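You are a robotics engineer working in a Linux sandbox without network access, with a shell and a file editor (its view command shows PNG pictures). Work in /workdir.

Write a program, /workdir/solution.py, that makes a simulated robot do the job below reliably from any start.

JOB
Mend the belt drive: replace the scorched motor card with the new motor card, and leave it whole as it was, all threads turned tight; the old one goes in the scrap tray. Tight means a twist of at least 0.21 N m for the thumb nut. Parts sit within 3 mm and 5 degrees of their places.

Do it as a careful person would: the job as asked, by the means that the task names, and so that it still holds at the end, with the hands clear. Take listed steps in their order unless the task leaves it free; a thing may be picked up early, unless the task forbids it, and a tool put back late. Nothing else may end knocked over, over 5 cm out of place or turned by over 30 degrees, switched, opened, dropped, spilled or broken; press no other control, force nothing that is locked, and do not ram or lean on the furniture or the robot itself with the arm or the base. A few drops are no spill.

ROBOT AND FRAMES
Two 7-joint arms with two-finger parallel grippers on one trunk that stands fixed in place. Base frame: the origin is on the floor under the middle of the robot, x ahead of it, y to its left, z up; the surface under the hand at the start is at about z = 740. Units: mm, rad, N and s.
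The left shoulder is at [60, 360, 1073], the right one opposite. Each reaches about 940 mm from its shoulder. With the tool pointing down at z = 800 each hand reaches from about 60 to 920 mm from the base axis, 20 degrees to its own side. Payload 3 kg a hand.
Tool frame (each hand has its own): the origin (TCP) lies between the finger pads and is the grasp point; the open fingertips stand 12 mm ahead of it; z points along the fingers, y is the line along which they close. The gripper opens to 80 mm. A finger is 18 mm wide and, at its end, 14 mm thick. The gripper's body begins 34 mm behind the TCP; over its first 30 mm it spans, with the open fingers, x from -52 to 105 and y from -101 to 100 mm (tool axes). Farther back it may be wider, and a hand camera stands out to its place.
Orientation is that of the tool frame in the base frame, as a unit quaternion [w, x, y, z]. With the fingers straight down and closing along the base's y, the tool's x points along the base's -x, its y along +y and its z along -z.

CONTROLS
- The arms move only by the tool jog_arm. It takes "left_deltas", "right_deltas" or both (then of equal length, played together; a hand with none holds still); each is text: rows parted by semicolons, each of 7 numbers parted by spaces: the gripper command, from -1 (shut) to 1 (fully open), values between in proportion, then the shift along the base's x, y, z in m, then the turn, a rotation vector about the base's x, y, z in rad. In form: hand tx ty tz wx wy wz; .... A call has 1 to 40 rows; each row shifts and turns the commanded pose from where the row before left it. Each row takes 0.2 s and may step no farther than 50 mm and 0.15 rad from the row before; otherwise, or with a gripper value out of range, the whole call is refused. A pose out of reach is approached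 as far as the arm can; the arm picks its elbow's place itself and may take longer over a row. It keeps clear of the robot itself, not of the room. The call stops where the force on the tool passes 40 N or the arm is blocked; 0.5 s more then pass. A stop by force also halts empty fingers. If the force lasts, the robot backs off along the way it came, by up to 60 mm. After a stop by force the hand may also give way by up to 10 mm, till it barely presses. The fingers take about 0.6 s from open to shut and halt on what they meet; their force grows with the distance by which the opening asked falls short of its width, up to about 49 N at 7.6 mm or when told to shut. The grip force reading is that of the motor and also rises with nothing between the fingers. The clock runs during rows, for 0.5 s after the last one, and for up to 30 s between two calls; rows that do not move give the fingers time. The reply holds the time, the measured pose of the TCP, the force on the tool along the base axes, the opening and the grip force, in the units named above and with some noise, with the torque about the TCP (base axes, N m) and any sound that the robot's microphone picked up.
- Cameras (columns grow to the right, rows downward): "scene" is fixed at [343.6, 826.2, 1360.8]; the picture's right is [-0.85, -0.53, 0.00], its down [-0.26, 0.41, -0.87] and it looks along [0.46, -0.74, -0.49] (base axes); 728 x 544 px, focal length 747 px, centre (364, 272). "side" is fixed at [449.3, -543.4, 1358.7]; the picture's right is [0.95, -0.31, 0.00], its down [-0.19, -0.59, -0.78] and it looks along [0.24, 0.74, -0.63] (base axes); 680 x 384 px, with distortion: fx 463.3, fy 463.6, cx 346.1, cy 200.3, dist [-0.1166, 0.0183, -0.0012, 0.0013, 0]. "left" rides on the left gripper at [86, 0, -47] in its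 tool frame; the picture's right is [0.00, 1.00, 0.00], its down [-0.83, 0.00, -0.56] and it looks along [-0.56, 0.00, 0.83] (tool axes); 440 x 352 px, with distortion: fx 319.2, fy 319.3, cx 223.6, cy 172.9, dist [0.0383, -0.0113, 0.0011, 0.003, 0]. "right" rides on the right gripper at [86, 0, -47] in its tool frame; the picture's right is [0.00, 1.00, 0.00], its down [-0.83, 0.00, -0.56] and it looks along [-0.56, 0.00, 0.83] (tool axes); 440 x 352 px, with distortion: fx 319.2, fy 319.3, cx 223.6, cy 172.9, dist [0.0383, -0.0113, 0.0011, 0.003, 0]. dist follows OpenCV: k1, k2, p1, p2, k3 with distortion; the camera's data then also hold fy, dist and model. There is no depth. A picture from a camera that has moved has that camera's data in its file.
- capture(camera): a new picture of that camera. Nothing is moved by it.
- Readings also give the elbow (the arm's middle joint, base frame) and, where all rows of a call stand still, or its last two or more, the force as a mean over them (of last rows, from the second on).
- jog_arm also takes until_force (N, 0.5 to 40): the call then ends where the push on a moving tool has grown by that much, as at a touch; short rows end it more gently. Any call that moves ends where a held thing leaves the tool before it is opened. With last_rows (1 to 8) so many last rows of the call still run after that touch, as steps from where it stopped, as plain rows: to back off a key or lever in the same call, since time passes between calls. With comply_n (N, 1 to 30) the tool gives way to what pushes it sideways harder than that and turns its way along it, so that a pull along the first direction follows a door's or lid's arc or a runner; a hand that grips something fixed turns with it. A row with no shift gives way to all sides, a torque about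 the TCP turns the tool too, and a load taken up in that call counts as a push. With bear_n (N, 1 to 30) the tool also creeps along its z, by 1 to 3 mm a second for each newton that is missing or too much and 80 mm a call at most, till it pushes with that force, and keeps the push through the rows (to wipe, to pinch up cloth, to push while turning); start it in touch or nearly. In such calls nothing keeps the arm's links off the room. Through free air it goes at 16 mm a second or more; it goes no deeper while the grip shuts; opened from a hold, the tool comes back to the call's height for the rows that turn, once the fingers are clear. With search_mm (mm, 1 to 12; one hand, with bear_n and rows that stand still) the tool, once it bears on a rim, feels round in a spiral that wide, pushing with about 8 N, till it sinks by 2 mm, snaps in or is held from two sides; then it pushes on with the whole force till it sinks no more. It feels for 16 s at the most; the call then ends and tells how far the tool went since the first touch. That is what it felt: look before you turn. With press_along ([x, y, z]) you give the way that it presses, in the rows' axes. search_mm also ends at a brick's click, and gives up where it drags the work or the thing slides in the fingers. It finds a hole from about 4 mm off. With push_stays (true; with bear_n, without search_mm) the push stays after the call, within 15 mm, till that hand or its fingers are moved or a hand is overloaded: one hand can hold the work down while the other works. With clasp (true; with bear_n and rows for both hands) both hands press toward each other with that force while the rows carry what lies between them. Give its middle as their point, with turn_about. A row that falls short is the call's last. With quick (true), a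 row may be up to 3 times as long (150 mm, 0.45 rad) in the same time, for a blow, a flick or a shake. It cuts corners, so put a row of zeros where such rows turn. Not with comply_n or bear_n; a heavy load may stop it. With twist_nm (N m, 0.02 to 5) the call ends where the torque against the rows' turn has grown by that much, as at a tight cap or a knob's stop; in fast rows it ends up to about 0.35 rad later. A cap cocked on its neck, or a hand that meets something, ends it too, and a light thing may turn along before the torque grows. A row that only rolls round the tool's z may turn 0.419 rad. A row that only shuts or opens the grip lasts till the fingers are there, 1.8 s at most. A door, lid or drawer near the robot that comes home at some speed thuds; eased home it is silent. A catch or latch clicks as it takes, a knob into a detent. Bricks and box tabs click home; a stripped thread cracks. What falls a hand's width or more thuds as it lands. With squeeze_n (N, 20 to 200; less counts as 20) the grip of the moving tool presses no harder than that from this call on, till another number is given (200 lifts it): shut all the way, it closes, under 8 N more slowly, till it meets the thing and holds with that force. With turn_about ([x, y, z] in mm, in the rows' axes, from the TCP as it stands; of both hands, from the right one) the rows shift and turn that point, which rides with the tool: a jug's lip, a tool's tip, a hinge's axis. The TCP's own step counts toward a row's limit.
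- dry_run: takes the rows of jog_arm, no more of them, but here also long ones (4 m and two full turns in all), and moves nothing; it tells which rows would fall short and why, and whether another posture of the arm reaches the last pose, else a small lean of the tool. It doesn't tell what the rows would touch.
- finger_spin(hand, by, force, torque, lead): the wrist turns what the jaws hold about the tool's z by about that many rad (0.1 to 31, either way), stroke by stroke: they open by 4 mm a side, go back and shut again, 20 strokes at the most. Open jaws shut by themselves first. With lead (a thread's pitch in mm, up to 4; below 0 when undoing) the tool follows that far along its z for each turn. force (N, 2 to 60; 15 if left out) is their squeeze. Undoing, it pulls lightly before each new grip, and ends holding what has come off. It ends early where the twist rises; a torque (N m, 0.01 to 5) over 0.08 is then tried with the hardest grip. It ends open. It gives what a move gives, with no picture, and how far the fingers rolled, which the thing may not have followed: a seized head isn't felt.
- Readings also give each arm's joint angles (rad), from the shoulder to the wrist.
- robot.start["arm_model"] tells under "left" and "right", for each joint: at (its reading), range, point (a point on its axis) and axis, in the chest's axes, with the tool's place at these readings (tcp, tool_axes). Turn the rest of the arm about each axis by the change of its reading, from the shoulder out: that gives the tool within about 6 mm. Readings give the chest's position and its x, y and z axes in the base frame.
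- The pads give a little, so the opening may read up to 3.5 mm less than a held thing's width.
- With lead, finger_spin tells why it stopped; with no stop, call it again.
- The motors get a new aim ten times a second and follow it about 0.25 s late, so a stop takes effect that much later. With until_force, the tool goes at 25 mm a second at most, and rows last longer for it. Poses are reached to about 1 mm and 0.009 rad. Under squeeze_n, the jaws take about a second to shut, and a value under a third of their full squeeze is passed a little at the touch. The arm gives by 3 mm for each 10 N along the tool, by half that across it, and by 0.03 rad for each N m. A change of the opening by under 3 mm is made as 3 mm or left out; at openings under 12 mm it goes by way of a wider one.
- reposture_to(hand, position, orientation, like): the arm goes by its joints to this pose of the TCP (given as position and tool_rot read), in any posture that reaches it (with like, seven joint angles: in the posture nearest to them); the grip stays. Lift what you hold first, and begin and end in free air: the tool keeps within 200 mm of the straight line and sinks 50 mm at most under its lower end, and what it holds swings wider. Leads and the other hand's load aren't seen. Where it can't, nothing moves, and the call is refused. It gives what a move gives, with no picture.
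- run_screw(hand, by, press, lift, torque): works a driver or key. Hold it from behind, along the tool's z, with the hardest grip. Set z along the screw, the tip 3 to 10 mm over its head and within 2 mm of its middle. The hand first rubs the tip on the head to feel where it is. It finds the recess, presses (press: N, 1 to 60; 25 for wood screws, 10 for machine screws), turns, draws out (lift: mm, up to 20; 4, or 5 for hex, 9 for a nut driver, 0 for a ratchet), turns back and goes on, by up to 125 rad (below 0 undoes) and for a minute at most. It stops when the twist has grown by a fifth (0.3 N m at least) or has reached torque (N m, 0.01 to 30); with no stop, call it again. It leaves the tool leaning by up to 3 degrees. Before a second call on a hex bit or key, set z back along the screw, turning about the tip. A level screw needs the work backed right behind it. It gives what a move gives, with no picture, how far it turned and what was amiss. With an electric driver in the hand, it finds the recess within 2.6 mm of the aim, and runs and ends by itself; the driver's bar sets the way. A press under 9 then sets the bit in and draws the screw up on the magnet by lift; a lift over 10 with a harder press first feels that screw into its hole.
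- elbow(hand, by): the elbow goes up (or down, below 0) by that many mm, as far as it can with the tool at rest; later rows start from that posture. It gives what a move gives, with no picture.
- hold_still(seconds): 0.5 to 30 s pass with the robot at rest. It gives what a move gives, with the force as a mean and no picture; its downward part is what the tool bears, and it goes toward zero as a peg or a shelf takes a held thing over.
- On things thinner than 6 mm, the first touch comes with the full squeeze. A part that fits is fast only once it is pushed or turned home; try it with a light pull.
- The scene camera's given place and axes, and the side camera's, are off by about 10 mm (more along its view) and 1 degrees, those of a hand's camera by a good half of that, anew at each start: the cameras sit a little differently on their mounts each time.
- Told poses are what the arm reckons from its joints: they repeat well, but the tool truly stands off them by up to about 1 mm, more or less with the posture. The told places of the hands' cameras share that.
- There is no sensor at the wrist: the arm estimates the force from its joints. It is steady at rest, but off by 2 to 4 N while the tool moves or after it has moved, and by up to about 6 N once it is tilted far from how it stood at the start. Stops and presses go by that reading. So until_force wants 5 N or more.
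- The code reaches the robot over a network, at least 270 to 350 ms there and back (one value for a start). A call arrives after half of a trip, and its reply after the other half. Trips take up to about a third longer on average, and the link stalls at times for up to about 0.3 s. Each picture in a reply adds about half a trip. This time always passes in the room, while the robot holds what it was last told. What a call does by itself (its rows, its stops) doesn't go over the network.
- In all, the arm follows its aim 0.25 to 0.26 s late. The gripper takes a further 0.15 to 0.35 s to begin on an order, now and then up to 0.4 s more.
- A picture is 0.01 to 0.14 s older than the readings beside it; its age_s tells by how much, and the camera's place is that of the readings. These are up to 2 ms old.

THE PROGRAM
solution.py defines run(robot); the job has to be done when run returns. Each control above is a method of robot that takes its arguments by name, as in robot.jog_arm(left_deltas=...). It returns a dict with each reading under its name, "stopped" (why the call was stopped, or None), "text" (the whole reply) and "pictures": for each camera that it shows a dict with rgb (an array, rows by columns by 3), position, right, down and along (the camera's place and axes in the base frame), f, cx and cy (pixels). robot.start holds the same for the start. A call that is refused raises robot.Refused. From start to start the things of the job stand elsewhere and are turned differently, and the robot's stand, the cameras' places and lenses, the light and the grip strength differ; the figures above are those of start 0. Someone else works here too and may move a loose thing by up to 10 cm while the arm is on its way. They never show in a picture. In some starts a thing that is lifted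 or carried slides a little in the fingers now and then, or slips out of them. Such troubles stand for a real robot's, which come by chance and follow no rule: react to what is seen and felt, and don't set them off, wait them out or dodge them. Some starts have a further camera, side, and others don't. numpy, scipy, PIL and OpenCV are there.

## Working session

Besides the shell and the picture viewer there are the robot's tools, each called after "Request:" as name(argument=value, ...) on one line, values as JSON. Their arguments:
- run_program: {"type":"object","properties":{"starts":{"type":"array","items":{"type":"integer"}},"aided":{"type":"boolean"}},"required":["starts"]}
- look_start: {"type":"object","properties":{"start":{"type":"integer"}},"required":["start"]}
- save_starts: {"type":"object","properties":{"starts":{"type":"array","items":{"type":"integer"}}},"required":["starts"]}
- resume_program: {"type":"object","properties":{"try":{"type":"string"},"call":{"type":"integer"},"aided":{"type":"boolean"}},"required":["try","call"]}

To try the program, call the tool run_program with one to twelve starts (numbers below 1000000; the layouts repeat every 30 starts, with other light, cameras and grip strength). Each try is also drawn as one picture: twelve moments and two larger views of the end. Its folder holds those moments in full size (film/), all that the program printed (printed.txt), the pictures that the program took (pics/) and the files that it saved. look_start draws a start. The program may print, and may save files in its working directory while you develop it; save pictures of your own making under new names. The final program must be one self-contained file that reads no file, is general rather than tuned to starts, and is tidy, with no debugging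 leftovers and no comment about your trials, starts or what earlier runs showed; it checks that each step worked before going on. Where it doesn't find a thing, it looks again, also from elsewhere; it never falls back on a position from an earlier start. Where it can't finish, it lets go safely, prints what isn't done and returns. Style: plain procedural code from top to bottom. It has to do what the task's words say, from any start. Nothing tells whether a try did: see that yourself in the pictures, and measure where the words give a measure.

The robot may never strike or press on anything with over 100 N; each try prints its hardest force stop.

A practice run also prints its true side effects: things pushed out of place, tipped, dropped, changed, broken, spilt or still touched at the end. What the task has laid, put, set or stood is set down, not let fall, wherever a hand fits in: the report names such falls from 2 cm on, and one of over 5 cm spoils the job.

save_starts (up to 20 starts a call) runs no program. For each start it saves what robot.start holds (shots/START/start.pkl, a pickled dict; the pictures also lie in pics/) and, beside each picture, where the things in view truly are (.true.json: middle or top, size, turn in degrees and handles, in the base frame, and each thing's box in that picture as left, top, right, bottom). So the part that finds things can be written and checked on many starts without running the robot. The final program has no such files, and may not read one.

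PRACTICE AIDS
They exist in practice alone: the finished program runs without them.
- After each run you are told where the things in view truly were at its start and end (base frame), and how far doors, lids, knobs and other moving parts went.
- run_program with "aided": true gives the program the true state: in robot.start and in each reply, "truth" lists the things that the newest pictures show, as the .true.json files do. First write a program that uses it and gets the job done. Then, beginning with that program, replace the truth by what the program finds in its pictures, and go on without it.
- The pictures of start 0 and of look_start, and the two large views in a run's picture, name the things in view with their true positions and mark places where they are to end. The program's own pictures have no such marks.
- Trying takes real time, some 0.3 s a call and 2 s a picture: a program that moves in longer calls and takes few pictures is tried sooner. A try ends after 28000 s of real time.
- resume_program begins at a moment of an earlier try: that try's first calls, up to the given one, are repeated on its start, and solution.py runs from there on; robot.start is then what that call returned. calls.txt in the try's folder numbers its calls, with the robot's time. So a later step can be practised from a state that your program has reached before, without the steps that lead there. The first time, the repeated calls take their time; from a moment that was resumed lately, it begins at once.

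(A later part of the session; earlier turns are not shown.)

```bash
cd /workdir; L=runs/017_start0/log.txt; grep -n "STEP" $L | tail -5; awk '/STEP 18 /,0' $L | cut -c1-230 | sed 's/stopped in row/SIR/' | head -110
```

```text
416:==== STEP 15 refit fan plate t=695 call=276
451:==== STEP 16 refit air filter t=740 call=297
484:==== STEP 17 refit cover t=775 call=316
517:==== STEP 18 refit_nut thumb nut t=813 call=335
585:==== STEP 19 refit_nut thumb nut t=946 call=382
==== STEP 18 refit_nut thumb nut t=813 call=335
#336 815/1626 l go<travel<inspect [633.0, 23.6, 972.9] y-89 l0 e -0.2 -0.4 -1.1|0.2 -0.1 0.4 F -2 1 -3 Tz -0.03 w 79.9 0.1 j27 26 4 -57 
#337 PIC 69 left inspect<fetch<refit_nut
   recognise drive True (632.4 101.0 740.0|-89.6 0.0 0.0) edge 0.88 like 0.74 share 0.24
     TRUE drive chassis [632.0, 102.0, 810.0] -90.0 0 [740.0, 881.0]
#338 820/1633 l go<travel<inspect [775.7, 109.1, 844.2] y-180 l1 e 0.2 0.4 0.2|-0.2 0.5 -0.1 F -1 0 -3 Tz 0.24 w 79.9 0.1 j10 55 14 -155 
#339 PIC 70 left inspect<reach_for<pick
   recognise thumb nut True (778.1 108.8 740.0|173.7 0.0 0.0) edge 0.89 like 0.72 share 1.00
     TRUE thumb nut [583.0, -108.0, 748.0] 44.0 0 [740.0, 757.0]
     TRUE thumb nut [778.0, 108.0, 748.0] -136.0 0 [740.0, 757.0]
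#340 822/1637 l go<reach_for<pick [778.2, 108.6, 814.1] y-186 l0 e 0.1 -0.2 0.1|0.1 -0.0 0.1 F -0 0 -3 Tz 0.09 w 41.9 0.1 j10 59 14 -160 
#341 824/1639 l go<settle<reach_for [778.0, 108.8, 775.9] y-186 l0 e -0.1 -0.0 -0.1|0.2 -0.0 0.1 F -1 1 -3 Tz -0.02 w 41.9 0.0 j10 63 14 -160 
#342 828/1644 l feel<sink<reach_for [778.2, 108.7, 753.9] y-186 l0 e 0.2 -0.1 -0.1|-0.1 0.0 0.0 F 0 3 -2 Tz 0.11 w 41.9 0.0 j11 65 14 -160 
#343 830/1647 l set_jaws<grasp<pick [778.2, 108.5, 753.9] y-187 l0 e 0.0 -0.2 0.0|0.0 0.0 -0.3 F -1 2 -2 Tz 0.1 w 26.7 49.4 j11 65 14 -160 
   took thumb nut (778.1 108.8 740.0|173.7 0.0 0.0) [-0.14  0.   -0.1   0.    0.    0.  ]
#344 831/1650 l feel<pick<fetch [778.3, 108.6, 764.1] y-187 l0 e 0.1 0.1 0.2|-0.0 0.0 0.0 F -0 3 -4 Tz -0.22 w 26.7 49.5 j10 64 14 -160 
#345 834/1656 l go<pick<fetch [777.6, 109.5, 930.1] y-187 l0 e -0.7 0.9 0.1|-0.0 0.0 0.0 F -2 1 -3 Tz -0.17 w 26.7 49.3 j8 49 17 -161 
#346 PIC 71 left measure_grasp<pick<fetch
   grasp thumb nut [-2.62 -0.3   0.96  0.09 -0.95  0.  ] ['0.84', '0.87', '0.21', '0.24'] (774.8 110.2 915.1|173.5 -1.0 -0.2)
     TRUE thumb nut [583.0, -108.0, 748.0] 44.0 0 [740.0, 757.0]
     TRUE thumb nut [777.0, 109.0, 925.0] -136.0 0 [916.0, 933.0]
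#347 839/1665 l go<travel<lower [634.0, 26.2, 929.6] y-90 l1 e 0.7 -0.4 -0.4|0.2 -0.1 -0.1 F -1 -0 -5 Tz -0.06 w 26.7 48.9 j28 29 3 -58 
#348 PIC 72 left measure_grasp<lower<refit_nut
   grasp thumb nut [-2.05 -0.26  0.65  0.02 -1.42  0.  ] ['0.81', '0.81', '0.77', '0.29'] (633.8 24.1 914.9|-89.7 -0.3 0.1)
     TRUE thumb nut [583.0, -108.0, 748.0] 44.0 0 [740.0, 757.0]
     TRUE thumb nut [634.0, 26.0, 925.0] -40.0 1 [916.0, 934.0]
#349 841/1670 l go<settle<lower [632.6, 25.6, 900.1] y-89 l2 e -0.7 -0.4 0.4|0.2 0.2 0.2 F -2 1 -4 Tz 0.15 w 26.7 49.2 j28 32 3 -57 
#350 842/1673 l go<settle<lower [633.6, 26.0, 899.7] y-90 l1 e 0.3 -0.0 0.0|-0.2 -0.1 -0.1 F -2 1 -4 Tz 0.07 w 26.7 48.9 j28 32 3 -57 
#351 844/1679 l feel<sink<lower [634.0, 25.9, 894.8] y-90 l1 e 0.4 -0.1 6.1|0.1 0.1 0.0 F -1 -1 -2 Tz 0.11 w 26.7 48.6 j28 32 3 -57 ['SIR 7 (left hand): FORCE, as far along as th']
#352 847/1686 l feel<sink<lower [633.9, 26.0, 894.8] y-90 l1 e -0.1 0.1 6.1|0.0 0.0 -0.0 F -1 -1 -2 Tz 0.1 w 26.7 49.0 j28 32 3 -57 ['SIR 7 (left hand): FORCE, as far along as th']
#353 848/1688 l go<lower<refit_nut [632.9, 26.5, 899.4] y-90 l1 e -0.4 0.5 -0.3|0.0 0.0 -0.1 F -1 -0 -4 Tz -0.03 w 26.7 49.0 j28 31 3 -57 
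#354 PIC 73 left measure_grasp<lower<refit_nut
   grasp thumb nut [-2.3  -0.24  0.78  0.05 -1.55  0.  ] ['0.74', '0.74', '0.15', '0.24'] (632.7 24.2 884.6|-89.7 -0.1 -0.0)
     TRUE thumb nut [583.0, -108.0, 748.0] 44.0 0 [740.0, 757.0]
     TRUE thumb nut [633.0, 26.0, 894.0] -39.0 1 [885.0, 903.0]
#355 849/1693 l go<settle<lower [633.1, 26.5, 899.6] y-90 l1 e -0.1 0.2 -0.2|-0.3 0.0 -0.1 F -1 -0 -4 Tz -0.03 w 26.7 49.2 j28 31 3 -57 
#356 852/1699 l feel<sink<lower [632.2, 24.9, 889.7] y-90 l1 e -0.9 -1.6 0.9|-0.0 0.2 0.0 F -3 -1 -2 Tz 0.21 w 26.7 49.2 j28 32 3 -57 ['SIR 8 (left hand): FORCE, as far along as th']
#357 853/1704 l go<refit_nut [632.2, 24.9, 889.7] y-90 l1 e 0.0 0.0 1.5|0.0 -0.2 -0.0 F -4 -1 -0 Tz 0.21 w 26.7 48.8 j28 32 3 -57 
#358 856/1715 l stroke<refit_nut [632.5, 24.4, 889.4] y-227 l1 e 0.3 -0.5 0.1|-0.4 -0.2 0.2 F -1 -2 0 Tz 0.09 w 26.7 48.8 j7 36 27 -183 
#359 860/1724 l wind_back<tighten_nut<refit_nut [633.7, 25.8, 888.2] y61 l1 e 1.2 1.4 -1.2|0.2 -0.1 0.3 F -0 1 -3 Tz -0.07 w 41.6 0.1 j51 35 -24 81 
#360 865/1740 l stroke<tighten_nut<refit_nut [631.8, 25.3, 887.4] y-238 l1 e -1.9 -0.5 0.0|-0.2 0.1 -0.5 F -5 0 -4 Tz -0.09 w 27.8 17.5 j5 36 30 -193 
#361 869/1749 l wind_back<tighten_nut<refit_nut [633.3, 26.0, 887.4] y60 l1 e 1.5 0.7 0.0|-0.0 0.1 0.6 F -2 -0 -2 Tz 0.08 w 41.6 0.1 j51 35 -23 81 
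#362 874/1767 l stroke<tighten_nut<refit_nut [632.8, 24.3, 886.8] y-239 l1 e -0.5 -1.7 0.2|0.2 -0.0 -0.7 F -0 -3 -4 Tz 0.11 w 27.0 18.9 j4 37 30 -194 
#363 878/1775 l wind_back<tighten_nut<refit_nut [633.3, 25.6, 886.9] y59 l1 e 0.5 1.3 0.1|-0.1 -0.1 0.7 F -1 2 -2 Tz -0.02 w 41.9 0.0 j50 35 -23 81 
#364 883/1793 l stroke<tighten_nut<refit_nut [631.7, 25.8, 885.8] y-239 l1 e -1.6 0.2 -0.3|0.2 0.2 -0.7 F -7 4 -3 Tz -0.05 w 27.0 17.8 j3 37 31 -194 
#365 887/1803 l wind_back<tighten_nut<refit_nut [633.3, 26.5, 886.0] y59 l1 e 1.6 0.7 0.2|-0.2 0.4 0.9 F -0 1 -5 Tz -0.03 w 41.9 0.0 j50 35 -22 80 
#366 892/1822 l stroke<tighten_nut<refit_nut [632.1, 25.7, 885.0] y-240 l1 e -1.2 -0.8 -0.2|0.2 -0.2 -1.0 F -6 -2 -4 Tz -0.05 w 27.0 19.1 j3 37 31 -194 
#367 896/1832 l wind_back<tighten_nut<refit_nut [633.6, 26.0, 884.5] y59 l1 e 1.5 0.3 -0.5|0.1 -0.0 0.8 F -0 2 -2 Tz 0.22 w 41.9 0.0 j48 35 -20 81 
#368 901/1853 l stroke<tighten_nut<refit_nut [631.7, 26.0, 884.4] y-239 l1 e -1.9 0.0 0.7|0.1 0.2 -0.6 F -5 2 -2 Tz 0.08 w 27.0 18.9 j2 38 32 -193 
#369 906/1864 l wind_back<tighten_nut<refit_nut [633.1, 25.7, 884.1] y58 l1 e 1.4 -0.3 -0.3|-0.0 0.1 0.3 F -2 -0 -4 Tz 0.12 w 41.9 0.1 j47 35 -19 81 
#370 910/1885 l stroke<tighten_nut<refit_nut [631.7, 25.9, 883.3] y-240 l1 e -1.4 0.2 0.0|0.0 0.1 -0.6 F -8 2 -2 Tz -0.02 w 27.0 18.2 j2 38 33 -194 
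#371 915/1898 l wind_back<tighten_nut<refit_nut [633.4, 25.8, 883.2] y58 l1 e 1.7 -0.1 -0.1|-0.2 -0.2 0.7 F -1 1 -3 Tz -0.04 w 41.9 0.0 j47 35 -19 81 
#372 920/1919 l stroke<tighten_nut<refit_nut [632.1, 25.1, 883.1] y-240 l1 e -1.3 -0.7 0.7|-0.4 0.2 -0.3 F -3 -1 -3 Tz 0.25 w 27.3 20.0 j1 39 34 -193 
#373 924/1933 l wind_back<tighten_nut<refit_nut [633.4, 26.7, 882.5] y58 l1 e 1.3 1.6 -0.6|-0.1 -0.3 0.7 F -1 1 -3 Tz -0.01 w 42.1 0.0 j48 35 -20 80 
#374 929/1953 l stroke<tighten_nut<refit_nut [632.1, 23.6, 882.8] y-241 l1 e -1.3 -3.1 1.1|0.2 0.0 -1.1 F -4 -2 -0 Tz -0.08 w 27.3 18.4 j0 39 35 -194 
#375 933/1968 l wind_back<tighten_nut<refit_nut [633.7, 25.7, 882.7] y57 l1 e 1.6 2.1 -0.1|-0.2 0.1 0.6 F -2 0 -0 Tz -0.07 w 42.1 0.8 j46 34 -17 80 
#376 935/1978 l stroke<tighten_nut<refit_nut [633.6, 26.7, 882.6] y55 l1 e -0.1 1.0 0.1|0.4 -1.0 57.5 F -1 -2 -2 Tz -0.06 w 26.7 49.3 j45 34 -17 78 ['SIR 4 (left hand): the torque grew by the amount asked; the commanded
#377 937/1988 l stroke<tighten_nut<refit_nut [634.0, 26.7, 882.5] y50 l1 e 0.4 0.0 -0.1|-0.4 -0.1 0.9 F -4 -1 -2 Tz 0.46 w 26.7 49.0 j44 34 -16 73 
#378 938/1994 l set_jaws<refit_nut [634.0, 26.7, 882.5] y49 l0 e 0.0 0.0 0.0|-0.0 0.1 -0.7 F -2 -1 -4 Tz -0.01 w 41.6 0.1 j44 34 -16 72 
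#379 940/1996 l go<refit_nut [633.5, 26.4, 923.1] y49 l0 e -0.5 -0.3 0.6|-0.0 -0.0 0.0 F -1 0 -3 Tz -0.15 w 41.6 0.1 j45 30 -16 73 
#380 941/1997 l go<travel<inspect [633.5, 26.6, 929.1] y49 l0 e 0.0 0.2 -0.9|-0.0 -0.0 -0.0 F -1 0 -4 Tz -0.09 w 41.6 0.1 j45 30 -17 73 
#381 946/2004 l go<travel<inspect [632.7, 24.2, 974.2] y-90 l0 e -0.3 0.2 0.2|-0.2 -0.3 -0.3 F -0 2 -4 Tz -0.15 w 79.7 0.1 j24 25 7 -57 
#382 PIC 74 left inspect<check_seated<refit_nut
   recognise drive True (631.3 100.9 740.0|-89.5 0.0 0.0) edge 0.88 like 0.71 share 0.24
     TRUE drive chassis [631.0, 101.0, 810.0] -90.0 0 [740.0, 881.0]
   seated thumb nut True [ 0.81 -0.78 -1.12  0.01 -0.35 -0.13] 0.84
     TRUE thumb nut [583.0, -108.0, 748.0] 44.0 0 [740.0, 757.0]
     TRUE thumb nut [631.0, 24.0, 878.0] -84.0 0 [870.0, 887.0]
==== STEP 19 refit_nut thumb nut t=946 call=382
#383 949/2008 l go<travel<inspect [631.2, 177.8, 974.1] y-89 l0 e 0.6 -0.1 0.1|-0.2 -0.0 0.1 F -0 1 -3 Tz 0.11 w 79.7 0.1 j14 15 4 -71 
#384 PIC 75 left inspect<fetch<refit_nut
   recognise drive True (632.1 101.2 740.0|-89.5 0.0 0.0) edge 0.91 like 0.64 share 1.00
     TRUE drive chassis [631.0, 101.0, 810.0] -90.0 0 [740.0, 881.0]
#385 954/2014 l go<travel<inspect [584.9, -108.9, 844.4] y-0 l0 e -0.0 -0.1 0.4|-0.3 0.2 0.0 F -0 2 -2 Tz -0.01 w 79.7 0.0 j44 43 -3 40 
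#386 PIC 76 left inspect<reach_for<pick
   recognise thumb nut True (583.4 -108.8 740.0|-2.5 0.0 0.0) edge 0.74 like 0.72 share 1.00
     TRUE thumb nut [583.0, -108.0, 748.0] 44.0 0 [740.0, 757.0]
     TRUE thumb nut [631.0, 24.0, 878.0] -84.0 0 [870.0, 887.0]
#387 956/2018 l go<reach_for<pick [583.3, -108.6, 813.9] y-3 l0 e -0.1 0.2 -0.1|0.3 -0.1 -0.1 F -1 1 -3 Tz 0.0 w 41.6 0.2 j44 46 -3 38 
#388 958/2020 l go<settle<reach_for [582.8, -109.1, 775.4] y-3 l0 e -0.6 -0.3 -0.6|-0.0 -0.2 -0.1 F -2 1 -1 Tz 0.13 w 41.6 0.1 j44 50 -2 38 
#389 961/2025 l feel<sink<reach_for [583.4, -109.2, 754.4] y-3 l0 e 0.6 -0.1 0.4|-0.1 0.0 -0.0 F -1 -0 -3 Tz 0.3 w 41.6 0.0 j44 53 -2 38 
#390 963/2029 l set_jaws<grasp<pick [583.6, -109.0, 754.3] y-3 l0 e 0.2 0.2 -0.1|-0.2 0.3 -0.1 F -0 1 -3 Tz 0.19 w 26.7 48.6 j43 53 -2 37 
   took thumb nut (583.4 -108.8 740.0|-2.5 0.0 0.0) [0.2 0.  0.3 0.  0.  0. ]
#391 965/2033 l feel<pick<fetch [583.2, -109.4, 764.9] y-3 l0 e -0.4 -0.4 0.6|0.0 0.0 0.1 F -1 -1 -4 Tz -0.1 w 26.7 49.0 j43 52 -2 38 
#392 968/2042 l go<pick<fetch [583.1, -109.3, 929.1] y-3 l0 e -0.1 0.1 -0.9|-0.0 0.0 0.0 F -2 1 -5 Tz -0.24 w 26.7 49.0 j44 35 -2 38 
#393 PIC 77 left measure_grasp<pick<fetch
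   grasp thumb nut [-1.16 -0.11  1.05  0.05 -1.53  0.  ] ['0.81', '0.68', '0.22', '0.23'] (584.6 -109.6 914.1|-2.6 -1.4 -0.4)
     TRUE thumb nut [582.0, -110.0, 923.0] 43.0 2 [914.0, 932.0]
     TRUE thumb nut [631.0, 24.0, 878.0] -84.0 0 [870.0, 887.0]
#394 972/2055 l go<travel<lower [631.5, 180.0, 930.8] y-89 l1 e -0.0 0.7 0.8|-0.2 -0.2 0.3 F -1 0 -3 Tz -0.07 w 26.7 49.1 j14 19 4 -69 
#395 PIC 78 left measure_grasp<lower<refit_nut
   grasp thumb nut [-1.52 -0.16  1.25  0.02 -1.25  0.  ] ['0.81', '0.81', '0.36', '0.29'] (631.4 178.5 915.5|-89.2 0.1 0.2)
     TRUE thumb nut [631.0, 180.0, 925.0] -44.0 2 [916.0, 934.0]
     TRUE thumb nut [631.0, 24.0, 878.0] -84.0 0 [870.0, 887.0]
#396 974/2062 l go<settle<lower [632.0, 179.8, 899.8] y-90 l1 e 0.4 0.1 -0.5|-0.1 0.2 -0.1 F 1 2 -3 Tz 0.04 w 26.7 48.6 j14 22 4 -69 
#397 976/2065 l go<settle<lower [631.1, 179.4, 899.9] y-90 l1 e -0.5 -0.3 -0.4|0.2 -0.3 -0.2 F -1 1 -3 Tz -0.01 w 26.7 48.8 j14 22 4 -69 
#398 977/2068 l go<settle<lower [631.8, 179.6, 900.9] y-90 l1 e 0.2 -0.1 0.6|-0.2 0.1 -0.1 F -1 2 -4 Tz 0.0 w 26.7 49.2 j14 22 4 -69 
#399 979/2075 l feel<sink<lower [631.7, 179.5, 895.2] y-90 l1 e -0.1 -0.1 5.9|-0.0 -0.0 -0.0 F -1 1 -2 Tz 0.01 w 26.7 49.2 j14 22 4 -69 ['SIR 7 (left hand): FORCE, as far along as th']
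#400 981/2082 l feel<sink<lower [631.7, 179.5, 895.2] y-90 l1 e 0.0 0.0 5.9|-0.0 -0.0 -0.0 F -1 1 -2 Tz 0.01 w 26.7 49.3 j14 22 4 -69 ['SIR 6 (left hand): FORCE, as far along as th']
#401 982/2086 l go<lower<refit_nut [631.9, 179.5, 900.5] y-89 l1 e 0.3 -0.2 0.2|-0.2 0.1 0.4 F -2 1 -4 Tz -0.22 w 26.7 49.0 j14 22 4 -69 
#402 PIC 79 left measure_grasp<lower<refit_nut
   grasp thumb nut [-1.58 -0.15  1.28  0.03 -1.19  0.  ] ['0.84', '0.84', '0.13', '0.29'] (631.8 177.9 885.2|-89.1 -0.1 -0.1)
     TRUE thumb nut [632.0, 180.0, 895.0] -44.0 2 [886.0, 904.0]
     TRUE thumb nut [631.0, 24.0, 878.0] -84.0 0 [870.0, 887.0]
#403 984/2091 l go<settle<lower [631.6, 179.4, 900.3] y-90 l1 e 0.1 -0.3 -0.0|0.1 -0.3 -0.2 F -2 1 -3 Tz -0.14 w 26.7 48.5 j14 22 4 -69 
#404 986/2097 l feel<sink<lower [631.3, 179.9, 895.5] y-90 l1 e -0.3 0.5 6.2|0.0 -0.0 -0.0 F -2 -0 -1 Tz 0.0 w 26.7 49.3 j14 22 4 -69 ['SIR 7 (left hand): FORCE, as far along as th']
#405 988/2105 l feel<sink<lower [631.3, 179.9, 895.5] y-90 l1 e 0.0 0.0 6.2|0.1 0.1 0.0 F -2 0 -1 Tz 0.0 w 26.7 48.8 j14 22 4 -69 ['SIR 6 (left hand): FORCE, as far along as th']
#406 989/2108 l go<lower<refit_nut [631.2, 180.0, 900.2] y-90 l1 e -0.3 0.3 -0.1|-0.1 0.1 -0.1 F -2 0 -4 Tz -0.14 w 26.7 48.7 j14 22 4 -69 
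#407 PIC 80 left measure_grasp<lower<refit_nut
   grasp thumb nut [-1.18 -0.12  1.06  0.02 -1.2   0.  ] ['0.77', '0.77', '0.20', '0.21'] (631.1 178.8 885.1|-89.6 -0.1 -0.1)
```

```bash
cd /workdir && cat > dev/lg.sh <<'E'
# usage: lg.sh run from to  (call numbers)
awk -v a=$2 -v b=$3 '/^#[0-9]+ /{n=substr($1,2)+0} n>=a && n<=b' /workdir/runs/$1/log.txt | sed -e 's/stopped in row/SIR/; s/ (left hand)//; s/ (right hand)//; s/, as far along as.*//; s/; the commanded.*//' -e 's/^\(#[0-9]*\) [0-9]*\/[0-9]*/\1/' -e 's/<[a-z_]*<[a-z_]* \[/ [/' -e 's/ j-\?[0-9]* -\?[0-9]* -\?[0-9]* / j/' | cut -c1-${4:-190}
E
sh dev/lg.sh 017_start0 408 440 | grep -v "TRUE thumb nut \[631.0, 24"; echo; grep -n "!!!!\|STEP 1[89]" runs/017_start37/log.txt runs/017_start32/log.txt
```

```text
#408 l go [632.0, 177.4, 900.1] y-90 l1 e 0.5 -0.7 0.0|-0.1 0.2 -0.1 F -0 1 -4 Tz 0.0 w 26.7 49.5 j-69 
#409 l go [631.3, 177.8, 899.7] y-89 l1 e -0.2 -0.3 -0.4|0.2 -0.2 0.3 F -1 0 -2 Tz 0.17 w 26.7 48.6 j-68 
#410 l feel [631.2, 177.4, 890.5] y-89 l1 e -0.1 -0.4 1.4|-0.2 -0.2 0.1 F -0 -3 -3 Tz 0.25 w 26.7 49.2 j-68 ['SIR 8: FORCE
#411 l go<refit_nut [631.2, 177.4, 890.5] y-89 l1 e 0.0 0.0 1.5|-0.0 0.0 0.0 F -3 -3 -1 Tz 0.25 w 26.7 49.4 j-68 
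#412 l stroke<refit_nut [631.0, 178.5, 889.8] y-215 l1 e -0.2 1.1 -0.4|-0.3 -0.2 -0.3 F -3 0 1 Tz 0.06 w 26.7 49.2 j-186 
#413 l wind_back [631.0, 177.7, 888.7] y75 l2 e 0.0 -0.8 -1.1|0.3 -0.5 0.8 F -1 1 -3 Tz 0.02 w 41.6 0.0 j86 
#414 l stroke [631.0, 178.0, 888.2] y-224 l2 e 0.0 0.3 0.3|-0.1 -0.0 -0.7 F -1 0 -2 Tz -0.05 w 27.5 18.6 j-192 
#415 l wind_back [631.0, 177.9, 888.0] y73 l2 e 0.0 -0.1 -0.2|-0.3 -0.2 0.2 F -0 0 -2 Tz -0.08 w 42.4 0.1 j83 
#416 l stroke [630.9, 178.2, 887.5] y-225 l1 e -0.1 0.3 0.3|-0.1 0.3 -0.0 F 0 -1 -5 Tz 0.08 w 27.5 19.1 j-194 
#417 l wind_back [630.8, 178.7, 887.3] y73 l1 e -0.1 0.5 -0.2|-0.2 -0.3 0.5 F 0 1 -4 Tz 0.03 w 41.6 0.0 j83 
#418 l stroke [630.9, 178.4, 886.7] y-225 l1 e 0.1 -0.3 0.2|-0.1 0.1 -0.4 F -1 -0 -4 Tz 0.0 w 27.5 18.7 j-193 
#419 l wind_back [630.8, 178.8, 886.8] y73 l1 e -0.1 0.4 0.1|0.1 -0.2 0.2 F -0 2 -3 Tz -0.01 w 41.6 0.1 j83 
#420 l stroke [630.9, 178.1, 886.1] y-226 l1 e 0.1 -0.7 0.1|-0.3 0.1 -0.3 F 0 1 -2 Tz 0.0 w 27.8 19.7 j-194 
#421 l wind_back [631.0, 178.3, 885.8] y73 l2 e 0.1 0.2 -0.3|0.2 -0.1 0.3 F -1 0 -5 Tz 0.01 w 41.6 0.0 j82 
#422 l stroke [631.0, 178.0, 885.1] y-226 l2 e 0.0 -0.3 0.1|-0.1 -0.0 -0.6 F -1 -0 -4 Tz -0.09 w 27.5 18.1 j-194 
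#423 l wind_back [631.8, 179.0, 885.1] y73 l1 e 0.8 1.0 0.0|-0.2 0.1 0.3 F -1 -0 -4 Tz -0.09 w 42.4 0.1 j82 
#424 l stroke [631.0, 178.3, 884.5] y-225 l1 e -0.8 -0.7 0.2|-0.2 0.1 0.1 F -3 -0 -4 Tz -0.03 w 27.0 16.2 j-194 
#425 l wind_back [630.9, 179.1, 883.6] y73 l2 e -0.1 0.8 -0.9|0.0 -0.3 0.4 F -1 1 -5 Tz 0.12 w 41.9 0.0 j82 
#426 l stroke [631.3, 177.9, 883.5] y-226 l2 e 0.4 -1.2 0.7|-0.2 0.1 -0.5 F -0 -1 -3 Tz -0.04 w 27.5 20.5 j-194 
#427 l wind_back [631.4, 177.8, 883.5] y73 l2 e 0.1 -0.1 0.0|-0.0 -0.2 0.7 F -1 1 -4 Tz -0.13 w 42.4 0.1 j82 
#428 l stroke [631.3, 178.0, 883.0] y-226 l2 e -0.1 0.2 0.3|-0.1 0.2 -0.9 F -0 0 -2 Tz -0.03 w 27.8 20.2 j-195 
#429 l wind_back [631.5, 180.7, 882.8] y-138 l1 e 0.2 2.7 -0.2|-3.1 1.2 148.8 F -0 -1 -2 Tz 0.04 w 41.6 0.1 j-114 ['SIR 7: the force on the tool passed its limit at 40 N (the readings are fr
!!!! Trying again: the fingers caught on the nut.
#430 l feel<draw_back [632.0, 181.6, 929.3] y-139 l1 e 0.5 0.9 -0.7|0.0 -0.1 -0.3 F -1 1 -4 Tz -0.15 w 41.6 0.0 j-116 
#431 l go [631.0, 178.0, 973.9] y-90 l1 e -0.4 -0.2 -0.1|-0.2 -0.5 -0.1 F -2 -0 -4 Tz -0.16 w 79.7 0.1 j-69 
#432 PIC 81 left inspect<reach_for<refit_nut
   recognise drive True (632.1 101.6 740.0|-89.3 0.0 0.0) edge 0.87 like 0.60 share 1.00
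     TRUE drive chassis [631.0, 101.0, 810.0] -90.0 0 [740.0, 881.0]
#433 l go [631.0, 178.1, 944.0] y-89 l0 e 0.1 -0.0 0.0|0.2 0.3 -0.1 F 1 1 -2 Tz 0.07 w 43.5 0.0 j-68 
#434 l go [630.8, 177.5, 905.6] y-89 l0 e -0.1 -0.6 -0.4|-0.1 -0.2 -0.1 F -2 1 -3 Tz 0.33 w 43.5 0.1 j-67 
#435 l feel [630.3, 178.0, 883.9] y-89 l0 e -0.5 0.5 -0.1|0.0 -0.2 0.0 F -0 2 -4 Tz 0.18 w 43.5 0.1 j-67 
#436 l wind_back [630.4, 178.4, 884.4] y82 l1 e 0.1 0.4 0.5|-0.1 -0.2 0.8 F -1 0 -4 Tz -0.01 w 43.5 0.0 j93 
#437 l stroke [630.8, 178.9, 884.0] y-216 l1 e 0.4 0.5 0.4|-0.1 -0.1 -0.5 F -1 4 -4 Tz 0.19 w 27.0 15.5 j-184 
#438 l wind_back [630.7, 178.4, 883.2] y72 l1 e -0.1 -0.5 -0.8|0.1 -0.1 0.1 F -2 2 -4 Tz 0.07 w 41.9 0.0 j83 
#439 l stroke [631.1, 179.6, 883.2] y-227 l1 e 0.4 1.2 0.8|0.1 0.0 -0.4 F -0 5 -3 Tz 0.07 w 27.5 21.5 j-193 
#440 l wind_back [630.2, 177.6, 883.1] y71 l1 e -0.9 -2.0 -0.1|-0.0 0.2 0.6 F -1 -0 -1 Tz 0.02 w 41.6 0.0 j83 

runs/017_start37/log.txt:427:!!!! Trying again: the fingers missed the fan plate.
runs/017_start37/log.txt:541:==== STEP 18 refit_nut thumb nut t=849 call=353
runs/017_start37/log.txt:604:!!!! Trying again: the fingers caught on the nut.
runs/017_start37/log.txt:627:!!!! Trying again: the fingers lost the nut.
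runs/017_start37/log.txt:652:!!!! Trying again: the fingers caught on the nut.
runs/017_start37/log.txt:670:!!!! Trying again: the fingers caught on the nut.
runs/017_start37/log.txt:685:!!!! Giving up: the fingers lost the nut. Not done: refit the thumb nut; refit the thumb nut; put the card holder back; put the drive back.
runs/017_start32/log.txt:191:!!!! Trying again: the air filter slid in the fingers.
runs/017_start32/log.txt:570:==== STEP 18 refit_nut thumb nut t=878 call=373
runs/017_start32/log.txt:665:!!!! Trying again: the fingers caught on the nut.
runs/017_start32/log.txt:686:!!!! Trying again: the fingers lost the nut.
runs/017_start32/log.txt:710:!!!! Trying again: the fingers lost the nut.
runs/017_start32/log.txt:733:!!!! Trying again: the fingers lost the nut.
runs/017_start32/log.txt:752:!!!! Giving up: the fingers lost the nut. Not done: refit the thumb nut; refit the thumb nut; put the card holder back; put the drive back.
```

```bash
cd /workdir && sh dev/lg.sh 017_start37 362 412 | grep -v "TRUE thumb nut \[582"; echo; sh dev/lg.sh 017_start0 441 452
```

```text
#362 l feel [739.7, 410.1, 764.2] y-94 l0 e 0.0 -0.1 0.1|0.0 0.0 -0.0 F 0 -0 -1 Tz 0.01 w 26.6 39.5 j-88 
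#363 l go [739.5, 410.6, 929.5] y-94 l0 e -0.2 0.5 -0.5|-0.0 0.0 0.2 F 1 -0 -3 Tz -0.13 w 26.6 40.1 j-91 
#364 PIC 75 left measure_grasp<pick<fetch
   grasp thumb nut [-2.45  0.02  1.2  -0.02 -1.03 -0.  ] ['0.84', '0.80', '0.20', '0.29'] (739.4 407.8 914.3|-94.0 -1.3 0.3)
     TRUE thumb nut [740.0, 410.0, 924.0] -17.0 0 [915.0, 932.0]
#365 l go [632.3, -55.5, 930.3] y-90 l1 e -0.2 -0.6 0.3|0.2 0.1 -0.3 F 1 2 -2 Tz -0.14 w 26.6 40.4 j-44 
#366 PIC 76 left measure_grasp<lower<refit_nut
   grasp thumb nut [-2.58  0.03  1.28 -0.03 -1.06 -0.  ] ['0.76', '0.76', '0.24', '0.26'] (632.3 -58.0 915.0|-90.2 0.2 -0.1)
     TRUE thumb nut [632.0, -56.0, 924.0] -13.0 1 [915.0, 933.0]
#367 l go [632.4, -54.7, 899.8] y-90 l1 e -0.1 0.1 -0.5|0.2 0.0 0.2 F 1 2 -1 Tz -0.03 w 26.6 39.9 j-43 
#368 l feel [632.9, -54.5, 895.2] y-90 l1 e 0.5 0.2 5.9|-0.0 -0.0 0.1 F 2 1 -1 Tz 0.03 w 26.6 39.6 j-43 ['SIR 8: FORCE
#369 l feel [632.9, -54.5, 895.2] y-90 l1 e 0.0 0.0 5.9|-0.0 -0.0 0.0 F 1 0 -1 Tz -0.02 w 26.6 39.3 j-43 ['SIR 6: FORCE
#370 l go [632.2, -54.6, 899.6] y-90 l1 e -0.3 0.2 -0.7|0.1 0.1 -0.2 F -0 1 -2 Tz -0.22 w 26.6 39.5 j-44 
#371 PIC 77 left measure_grasp<lower<refit_nut
   grasp thumb nut [-2.04  0.04  0.99 -0.04 -1.05 -0.  ] ['0.76', '0.76', '0.24', '0.24'] (632.2 -56.6 884.6|-90.2 0.1 -0.1)
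     TRUE thumb nut [632.0, -55.0, 894.0] -13.0 1 [885.0, 903.0]
#372 l go [632.4, -56.2, 901.3] y-90 l1 e -0.0 -0.9 1.3|-0.3 -0.1 0.2 F -0 1 -2 Tz -0.19 w 26.6 40.1 j-43 
#373 l go [632.6, -54.7, 899.1] y-90 l1 e 0.2 0.6 -0.9|0.0 -0.1 -0.3 F 0 1 -1 Tz -0.03 w 26.6 39.7 j-43 
#374 l go [632.3, -55.5, 900.0] y-90 l1 e -0.1 -0.2 -0.0|0.3 -0.1 0.2 F 2 0 -2 Tz -0.03 w 26.6 40.3 j-43 
#375 l feel [632.4, -55.7, 895.1] y-90 l1 e 0.1 -0.2 6.1|0.0 0.0 -0.2 F 1 -1 0 Tz -0.05 w 26.6 39.7 j-43 ['SIR 6: FORCE
#376 l feel [632.4, -55.7, 895.1] y-90 l1 e 0.0 0.0 6.1|-0.0 -0.0 0.2 F 0 -1 0 Tz -0.04 w 26.6 39.8 j-43 ['SIR 6: FORCE
#377 l go [632.4, -55.0, 899.9] y-90 l1 e -0.0 0.3 -0.1|-0.2 0.1 0.2 F -1 1 -4 Tz -0.19 w 26.6 40.0 j-43 
#378 PIC 78 left measure_grasp<lower<refit_nut
   grasp thumb nut [-1.12  0.02  0.49 -0.05 -0.94 -0.  ] ['0.76', '0.80', '0.17', '0.20'] (632.4 -56.1 885.4|-89.7 -0.1 -0.1)
     TRUE thumb nut [632.0, -55.0, 894.0] -13.0 1 [886.0, 903.0]
#379 l go [632.6, -57.2, 899.7] y-90 l1 e 0.1 0.2 0.2|-0.1 -0.0 -0.4 F -0 0 -3 Tz -0.07 w 26.6 39.7 j-44 
#380 l feel [632.7, -57.6, 890.2] y-90 l1 e 0.1 -0.4 1.7|-0.0 -0.0 0.2 F -2 0 -0 Tz -0.05 w 26.6 40.0 j-43 ['SIR 8: FORCE
#381 l go<refit_nut [632.7, -57.6, 890.2] y-90 l1 e 0.0 0.0 1.5|-0.1 -0.1 -0.0 F 1 -1 1 Tz -0.06 w 26.6 39.7 j-43 
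#382 l stroke<refit_nut [632.7, -57.8, 889.8] y-241 l1 e 0.0 -0.2 0.0|-0.1 -0.4 -0.6 F 4 -1 1 Tz -0.11 w 26.6 40.3 j-184 
#383 l wind_back [632.4, -57.3, 888.5] y48 l1 e -0.3 0.5 -1.3|-0.1 -0.2 1.0 F 1 0 -2 Tz -0.02 w 41.8 0.0 j84 
#384 l stroke [632.8, -57.5, 887.7] y-251 l1 e 0.4 -0.2 0.0|-0.2 0.2 -0.4 F 1 0 -1 Tz -0.2 w 27.7 19.2 j-193 
#385 l wind_back [631.9, -57.4, 887.3] y46 l1 e -0.9 0.1 -0.4|0.2 -0.1 0.3 F 0 -1 -1 Tz -0.15 w 41.4 0.1 j82 
#386 l stroke [632.7, -58.0, 887.0] y-252 l1 e 0.8 -0.6 0.5|-0.2 -0.0 -0.8 F 1 -2 -1 Tz -0.13 w 27.7 18.8 j-194 
#387 l wind_back [632.4, -57.6, 886.5] y46 l1 e -0.3 0.4 -0.5|0.1 -0.1 0.9 F 2 -0 -3 Tz -0.22 w 41.8 0.0 j82 
#388 l stroke [632.6, -57.8, 886.1] y-252 l1 e 0.2 -0.2 0.4|-0.1 -0.0 -0.5 F 0 0 0 Tz -0.12 w 27.7 17.9 j-194 
#389 l wind_back [632.6, -57.4, 885.5] y46 l1 e 0.0 0.4 -0.6|-0.2 0.1 0.5 F -1 -0 -1 Tz -0.07 w 41.4 0.0 j81 
#390 l stroke [632.5, -57.7, 885.4] y-253 l1 e -0.1 -0.3 0.7|0.2 0.2 -0.7 F 0 2 -1 Tz -0.01 w 27.0 16.9 j-194 
#391 l wind_back [632.9, -57.1, 885.6] y46 l1 e 0.4 0.6 0.2|-0.1 0.1 0.6 F 1 1 -1 Tz -0.11 w 41.8 0.1 j82 
#392 l stroke [632.3, -57.1, 884.7] y-252 l1 e -0.6 0.0 -0.1|0.1 -0.1 -0.6 F 1 -1 -1 Tz -0.05 w 27.0 18.9 j-194 
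#393 l wind_back [632.2, -57.5, 884.1] y45 l1 e -0.1 -0.4 -0.6|0.1 0.2 0.0 F 0 1 -1 Tz -0.11 w 41.8 0.2 j81 
#394 l stroke [632.5, -57.5, 883.9] y-253 l1 e 0.3 0.0 0.6|0.1 -0.2 -0.0 F 0 0 -1 Tz -0.04 w 27.0 18.3 j-194 
#395 l wind_back [632.7, -57.3, 883.8] y46 l1 e 0.2 0.2 -0.1|0.1 -0.0 0.7 F 1 -0 -1 Tz -0.14 w 41.8 0.1 j82 
#396 l stroke [632.0, -57.1, 883.1] y-252 l1 e -0.7 0.2 0.1|-0.2 0.1 -0.5 F -1 3 1 Tz -0.13 w 27.7 21.4 j-194 
#397 l wind_back [631.8, -57.7, 882.7] y-41 l0 e -0.2 -0.6 -0.4|0.4 0.9 -85.9 F 1 1 -0 Tz 0.0 w 41.4 0.0 j2 ['SIR 12: the force on the tool passed its limit at 40 N (the readings are from af
!!!! Trying again: the fingers caught on the nut.
#398 l feel<draw_back [631.8, -57.8, 929.6] y-41 l0 e 0.0 -0.1 -0.4|0.0 0.0 -0.3 F 1 1 -2 Tz 0.1 w 41.4 0.1 j1 
#399 l go [632.7, -56.7, 973.9] y-90 l0 e 0.2 0.6 -0.1|-0.2 -0.2 -0.3 F -1 -0 -1 Tz -0.07 w 79.4 0.2 j-46 
#400 PIC 79 left inspect<reach_for<refit_nut
   recognise drive True (632.1 19.4 740.0|-90.1 0.0 0.0) edge 0.92 like 0.84 share 0.26
     TRUE drive chassis [633.0, 19.0, 810.0] -91.0 0 [740.0, 881.0]
#401 l go [632.7, -57.9, 944.5] y-90 l0 e 0.3 -0.3 0.5|0.4 0.2 0.1 F 0 0 -0 Tz -0.1 w 41.4 0.1 j-45 
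#402 l go [632.1, -58.1, 905.7] y-90 l0 e -0.3 -0.5 -0.3|-0.2 -0.1 0.1 F -0 0 -0 Tz -0.09 w 41.4 0.1 j-45 
#403 l feel [632.1, -57.3, 884.1] y-90 l0 e 0.0 0.8 0.1|0.0 0.0 -0.0 F 1 0 2 Tz 0.05 w 41.4 0.1 j-44 
#404 l wind_back [632.3, -57.3, 884.2] y59 l0 e 0.2 0.0 0.1|0.1 -0.1 0.5 F 1 -1 -1 Tz 0.01 w 41.4 0.0 j92 
#405 l stroke [631.4, -58.6, 883.6] y-240 l0 e -0.9 -1.3 0.2|-0.2 -0.1 -0.8 F -3 -2 1 Tz -0.07 w 27.4 20.2 j-183 
#406 l wind_back [632.2, -58.2, 883.0] y48 l0 e 0.8 0.4 -0.6|-0.0 0.1 0.6 F 0 0 -3 Tz 0.05 w 42.6 0.1 j82 
#407 l stroke [630.8, -58.8, 882.6] y-251 l0 e -1.4 -0.6 0.4|0.1 0.1 -0.6 F 1 -4 -1 Tz 0.04 w 27.0 17.2 j-193 
#408 l wind_back [632.2, -58.1, 882.6] y47 l0 e 1.4 0.7 0.0|0.1 0.1 0.8 F -0 1 -2 Tz -0.01 w 41.8 0.1 j81 
#409 l stroke [630.2, -59.6, 882.5] y-252 l0 e -2.0 -1.5 0.7|-0.1 0.2 -1.1 F -2 -3 -0 Tz 0.03 w 27.0 18.2 j-195 
#410 l wind_back [632.5, -56.7, 882.4] y48 l1 e 2.3 2.9 -0.1|-0.2 -0.2 1.0 F 2 3 2 Tz -0.24 w 41.8 0.1 j81 
#411 l stroke [629.6, -60.5, 882.3] y-251 l0 e -2.9 -3.8 0.7|0.1 0.0 -0.4 F -1 -5 5 Tz 0.19 w 27.7 19.7 j-193 
#412 l wind_back [633.1, -56.5, 882.4] y47 l1 e 3.5 4.0 0.1|-0.0 -0.1 0.5 F 2 3 4 Tz -0.09 w 41.8 0.1 j80 

#441 l stroke [631.8, 180.0, 882.8] y-227 l1 e 1.6 2.4 0.5|-0.0 0.1 -0.5 F 2 6 -2 Tz 0.13 w 27.3 20.6 j-193 
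#442 l wind_back [630.8, 178.0, 882.3] y-187 l1 e -1.0 -2.0 -0.5|-1.3 0.4 102.4 F -1 -1 -3 Tz 0.03 w 42.4 0.0 j-157 ['SIR 5: the force on the tool passed its limit at 40 N (the readings are 
!!!! Trying again: the fingers caught on the nut.
#443 l feel<draw_back [630.1, 177.9, 930.1] y-187 l1 e -0.7 -0.1 0.1|0.0 -0.0 -0.1 F -0 1 -4 Tz -0.07 w 42.4 0.0 j-160 
#444 l go [631.7, 178.3, 974.2] y-89 l0 e 0.6 -0.3 0.2|-0.0 0.3 -0.1 F -2 2 -3 Tz -0.05 w 79.9 0.0 j-67 
#445 PIC 82 left inspect<reach_for<refit_nut
   recognise drive True (632.2 102.9 740.0|-89.7 0.0 0.0) edge 0.88 like 0.58 share 1.00
     TRUE drive chassis [631.0, 103.0, 810.0] -90.0 0 [740.0, 881.0]
#446 l go [631.4, 179.7, 943.5] y-90 l1 e -0.2 0.2 -0.5|-0.2 -0.5 -0.3 F -0 1 -3 Tz 0.15 w 41.0 0.1 j-67 
#447 l go [631.3, 179.3, 906.5] y-90 l0 e -0.3 -0.2 0.5|0.1 0.1 0.2 F -1 2 -2 Tz -0.01 w 41.0 0.0 j-65 
#448 l feel [631.8, 179.9, 883.9] y-90 l0 e 0.5 0.6 -0.1|-0.0 -0.0 -0.0 F -0 1 -4 Tz 0.18 w 41.0 0.0 j-65 
#449 l wind_back [632.1, 179.6, 884.0] y80 l0 e 0.3 -0.3 0.1|-0.1 0.1 0.5 F -1 0 -2 Tz 0.02 w 41.0 0.1 j93 
#450 l stroke [632.0, 180.4, 883.7] y-219 l0 e -0.1 0.8 0.5|0.1 -0.1 -0.8 F 2 1 -4 Tz -0.11 w 27.0 18.2 j-183 
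#451 l wind_back [632.2, 180.0, 882.9] y69 l0 e 0.2 -0.4 -0.8|-0.1 0.1 0.8 F -2 -0 -3 Tz -0.05 w 41.9 0.1 j83 
#452 l stroke [632.2, 180.3, 882.7] y-229 l0 e 0.0 0.3 0.6|0.2 -0.1 -0.4 F 2 2 -3 Tz 0.25 w 27.5 19.2 j-192 
```

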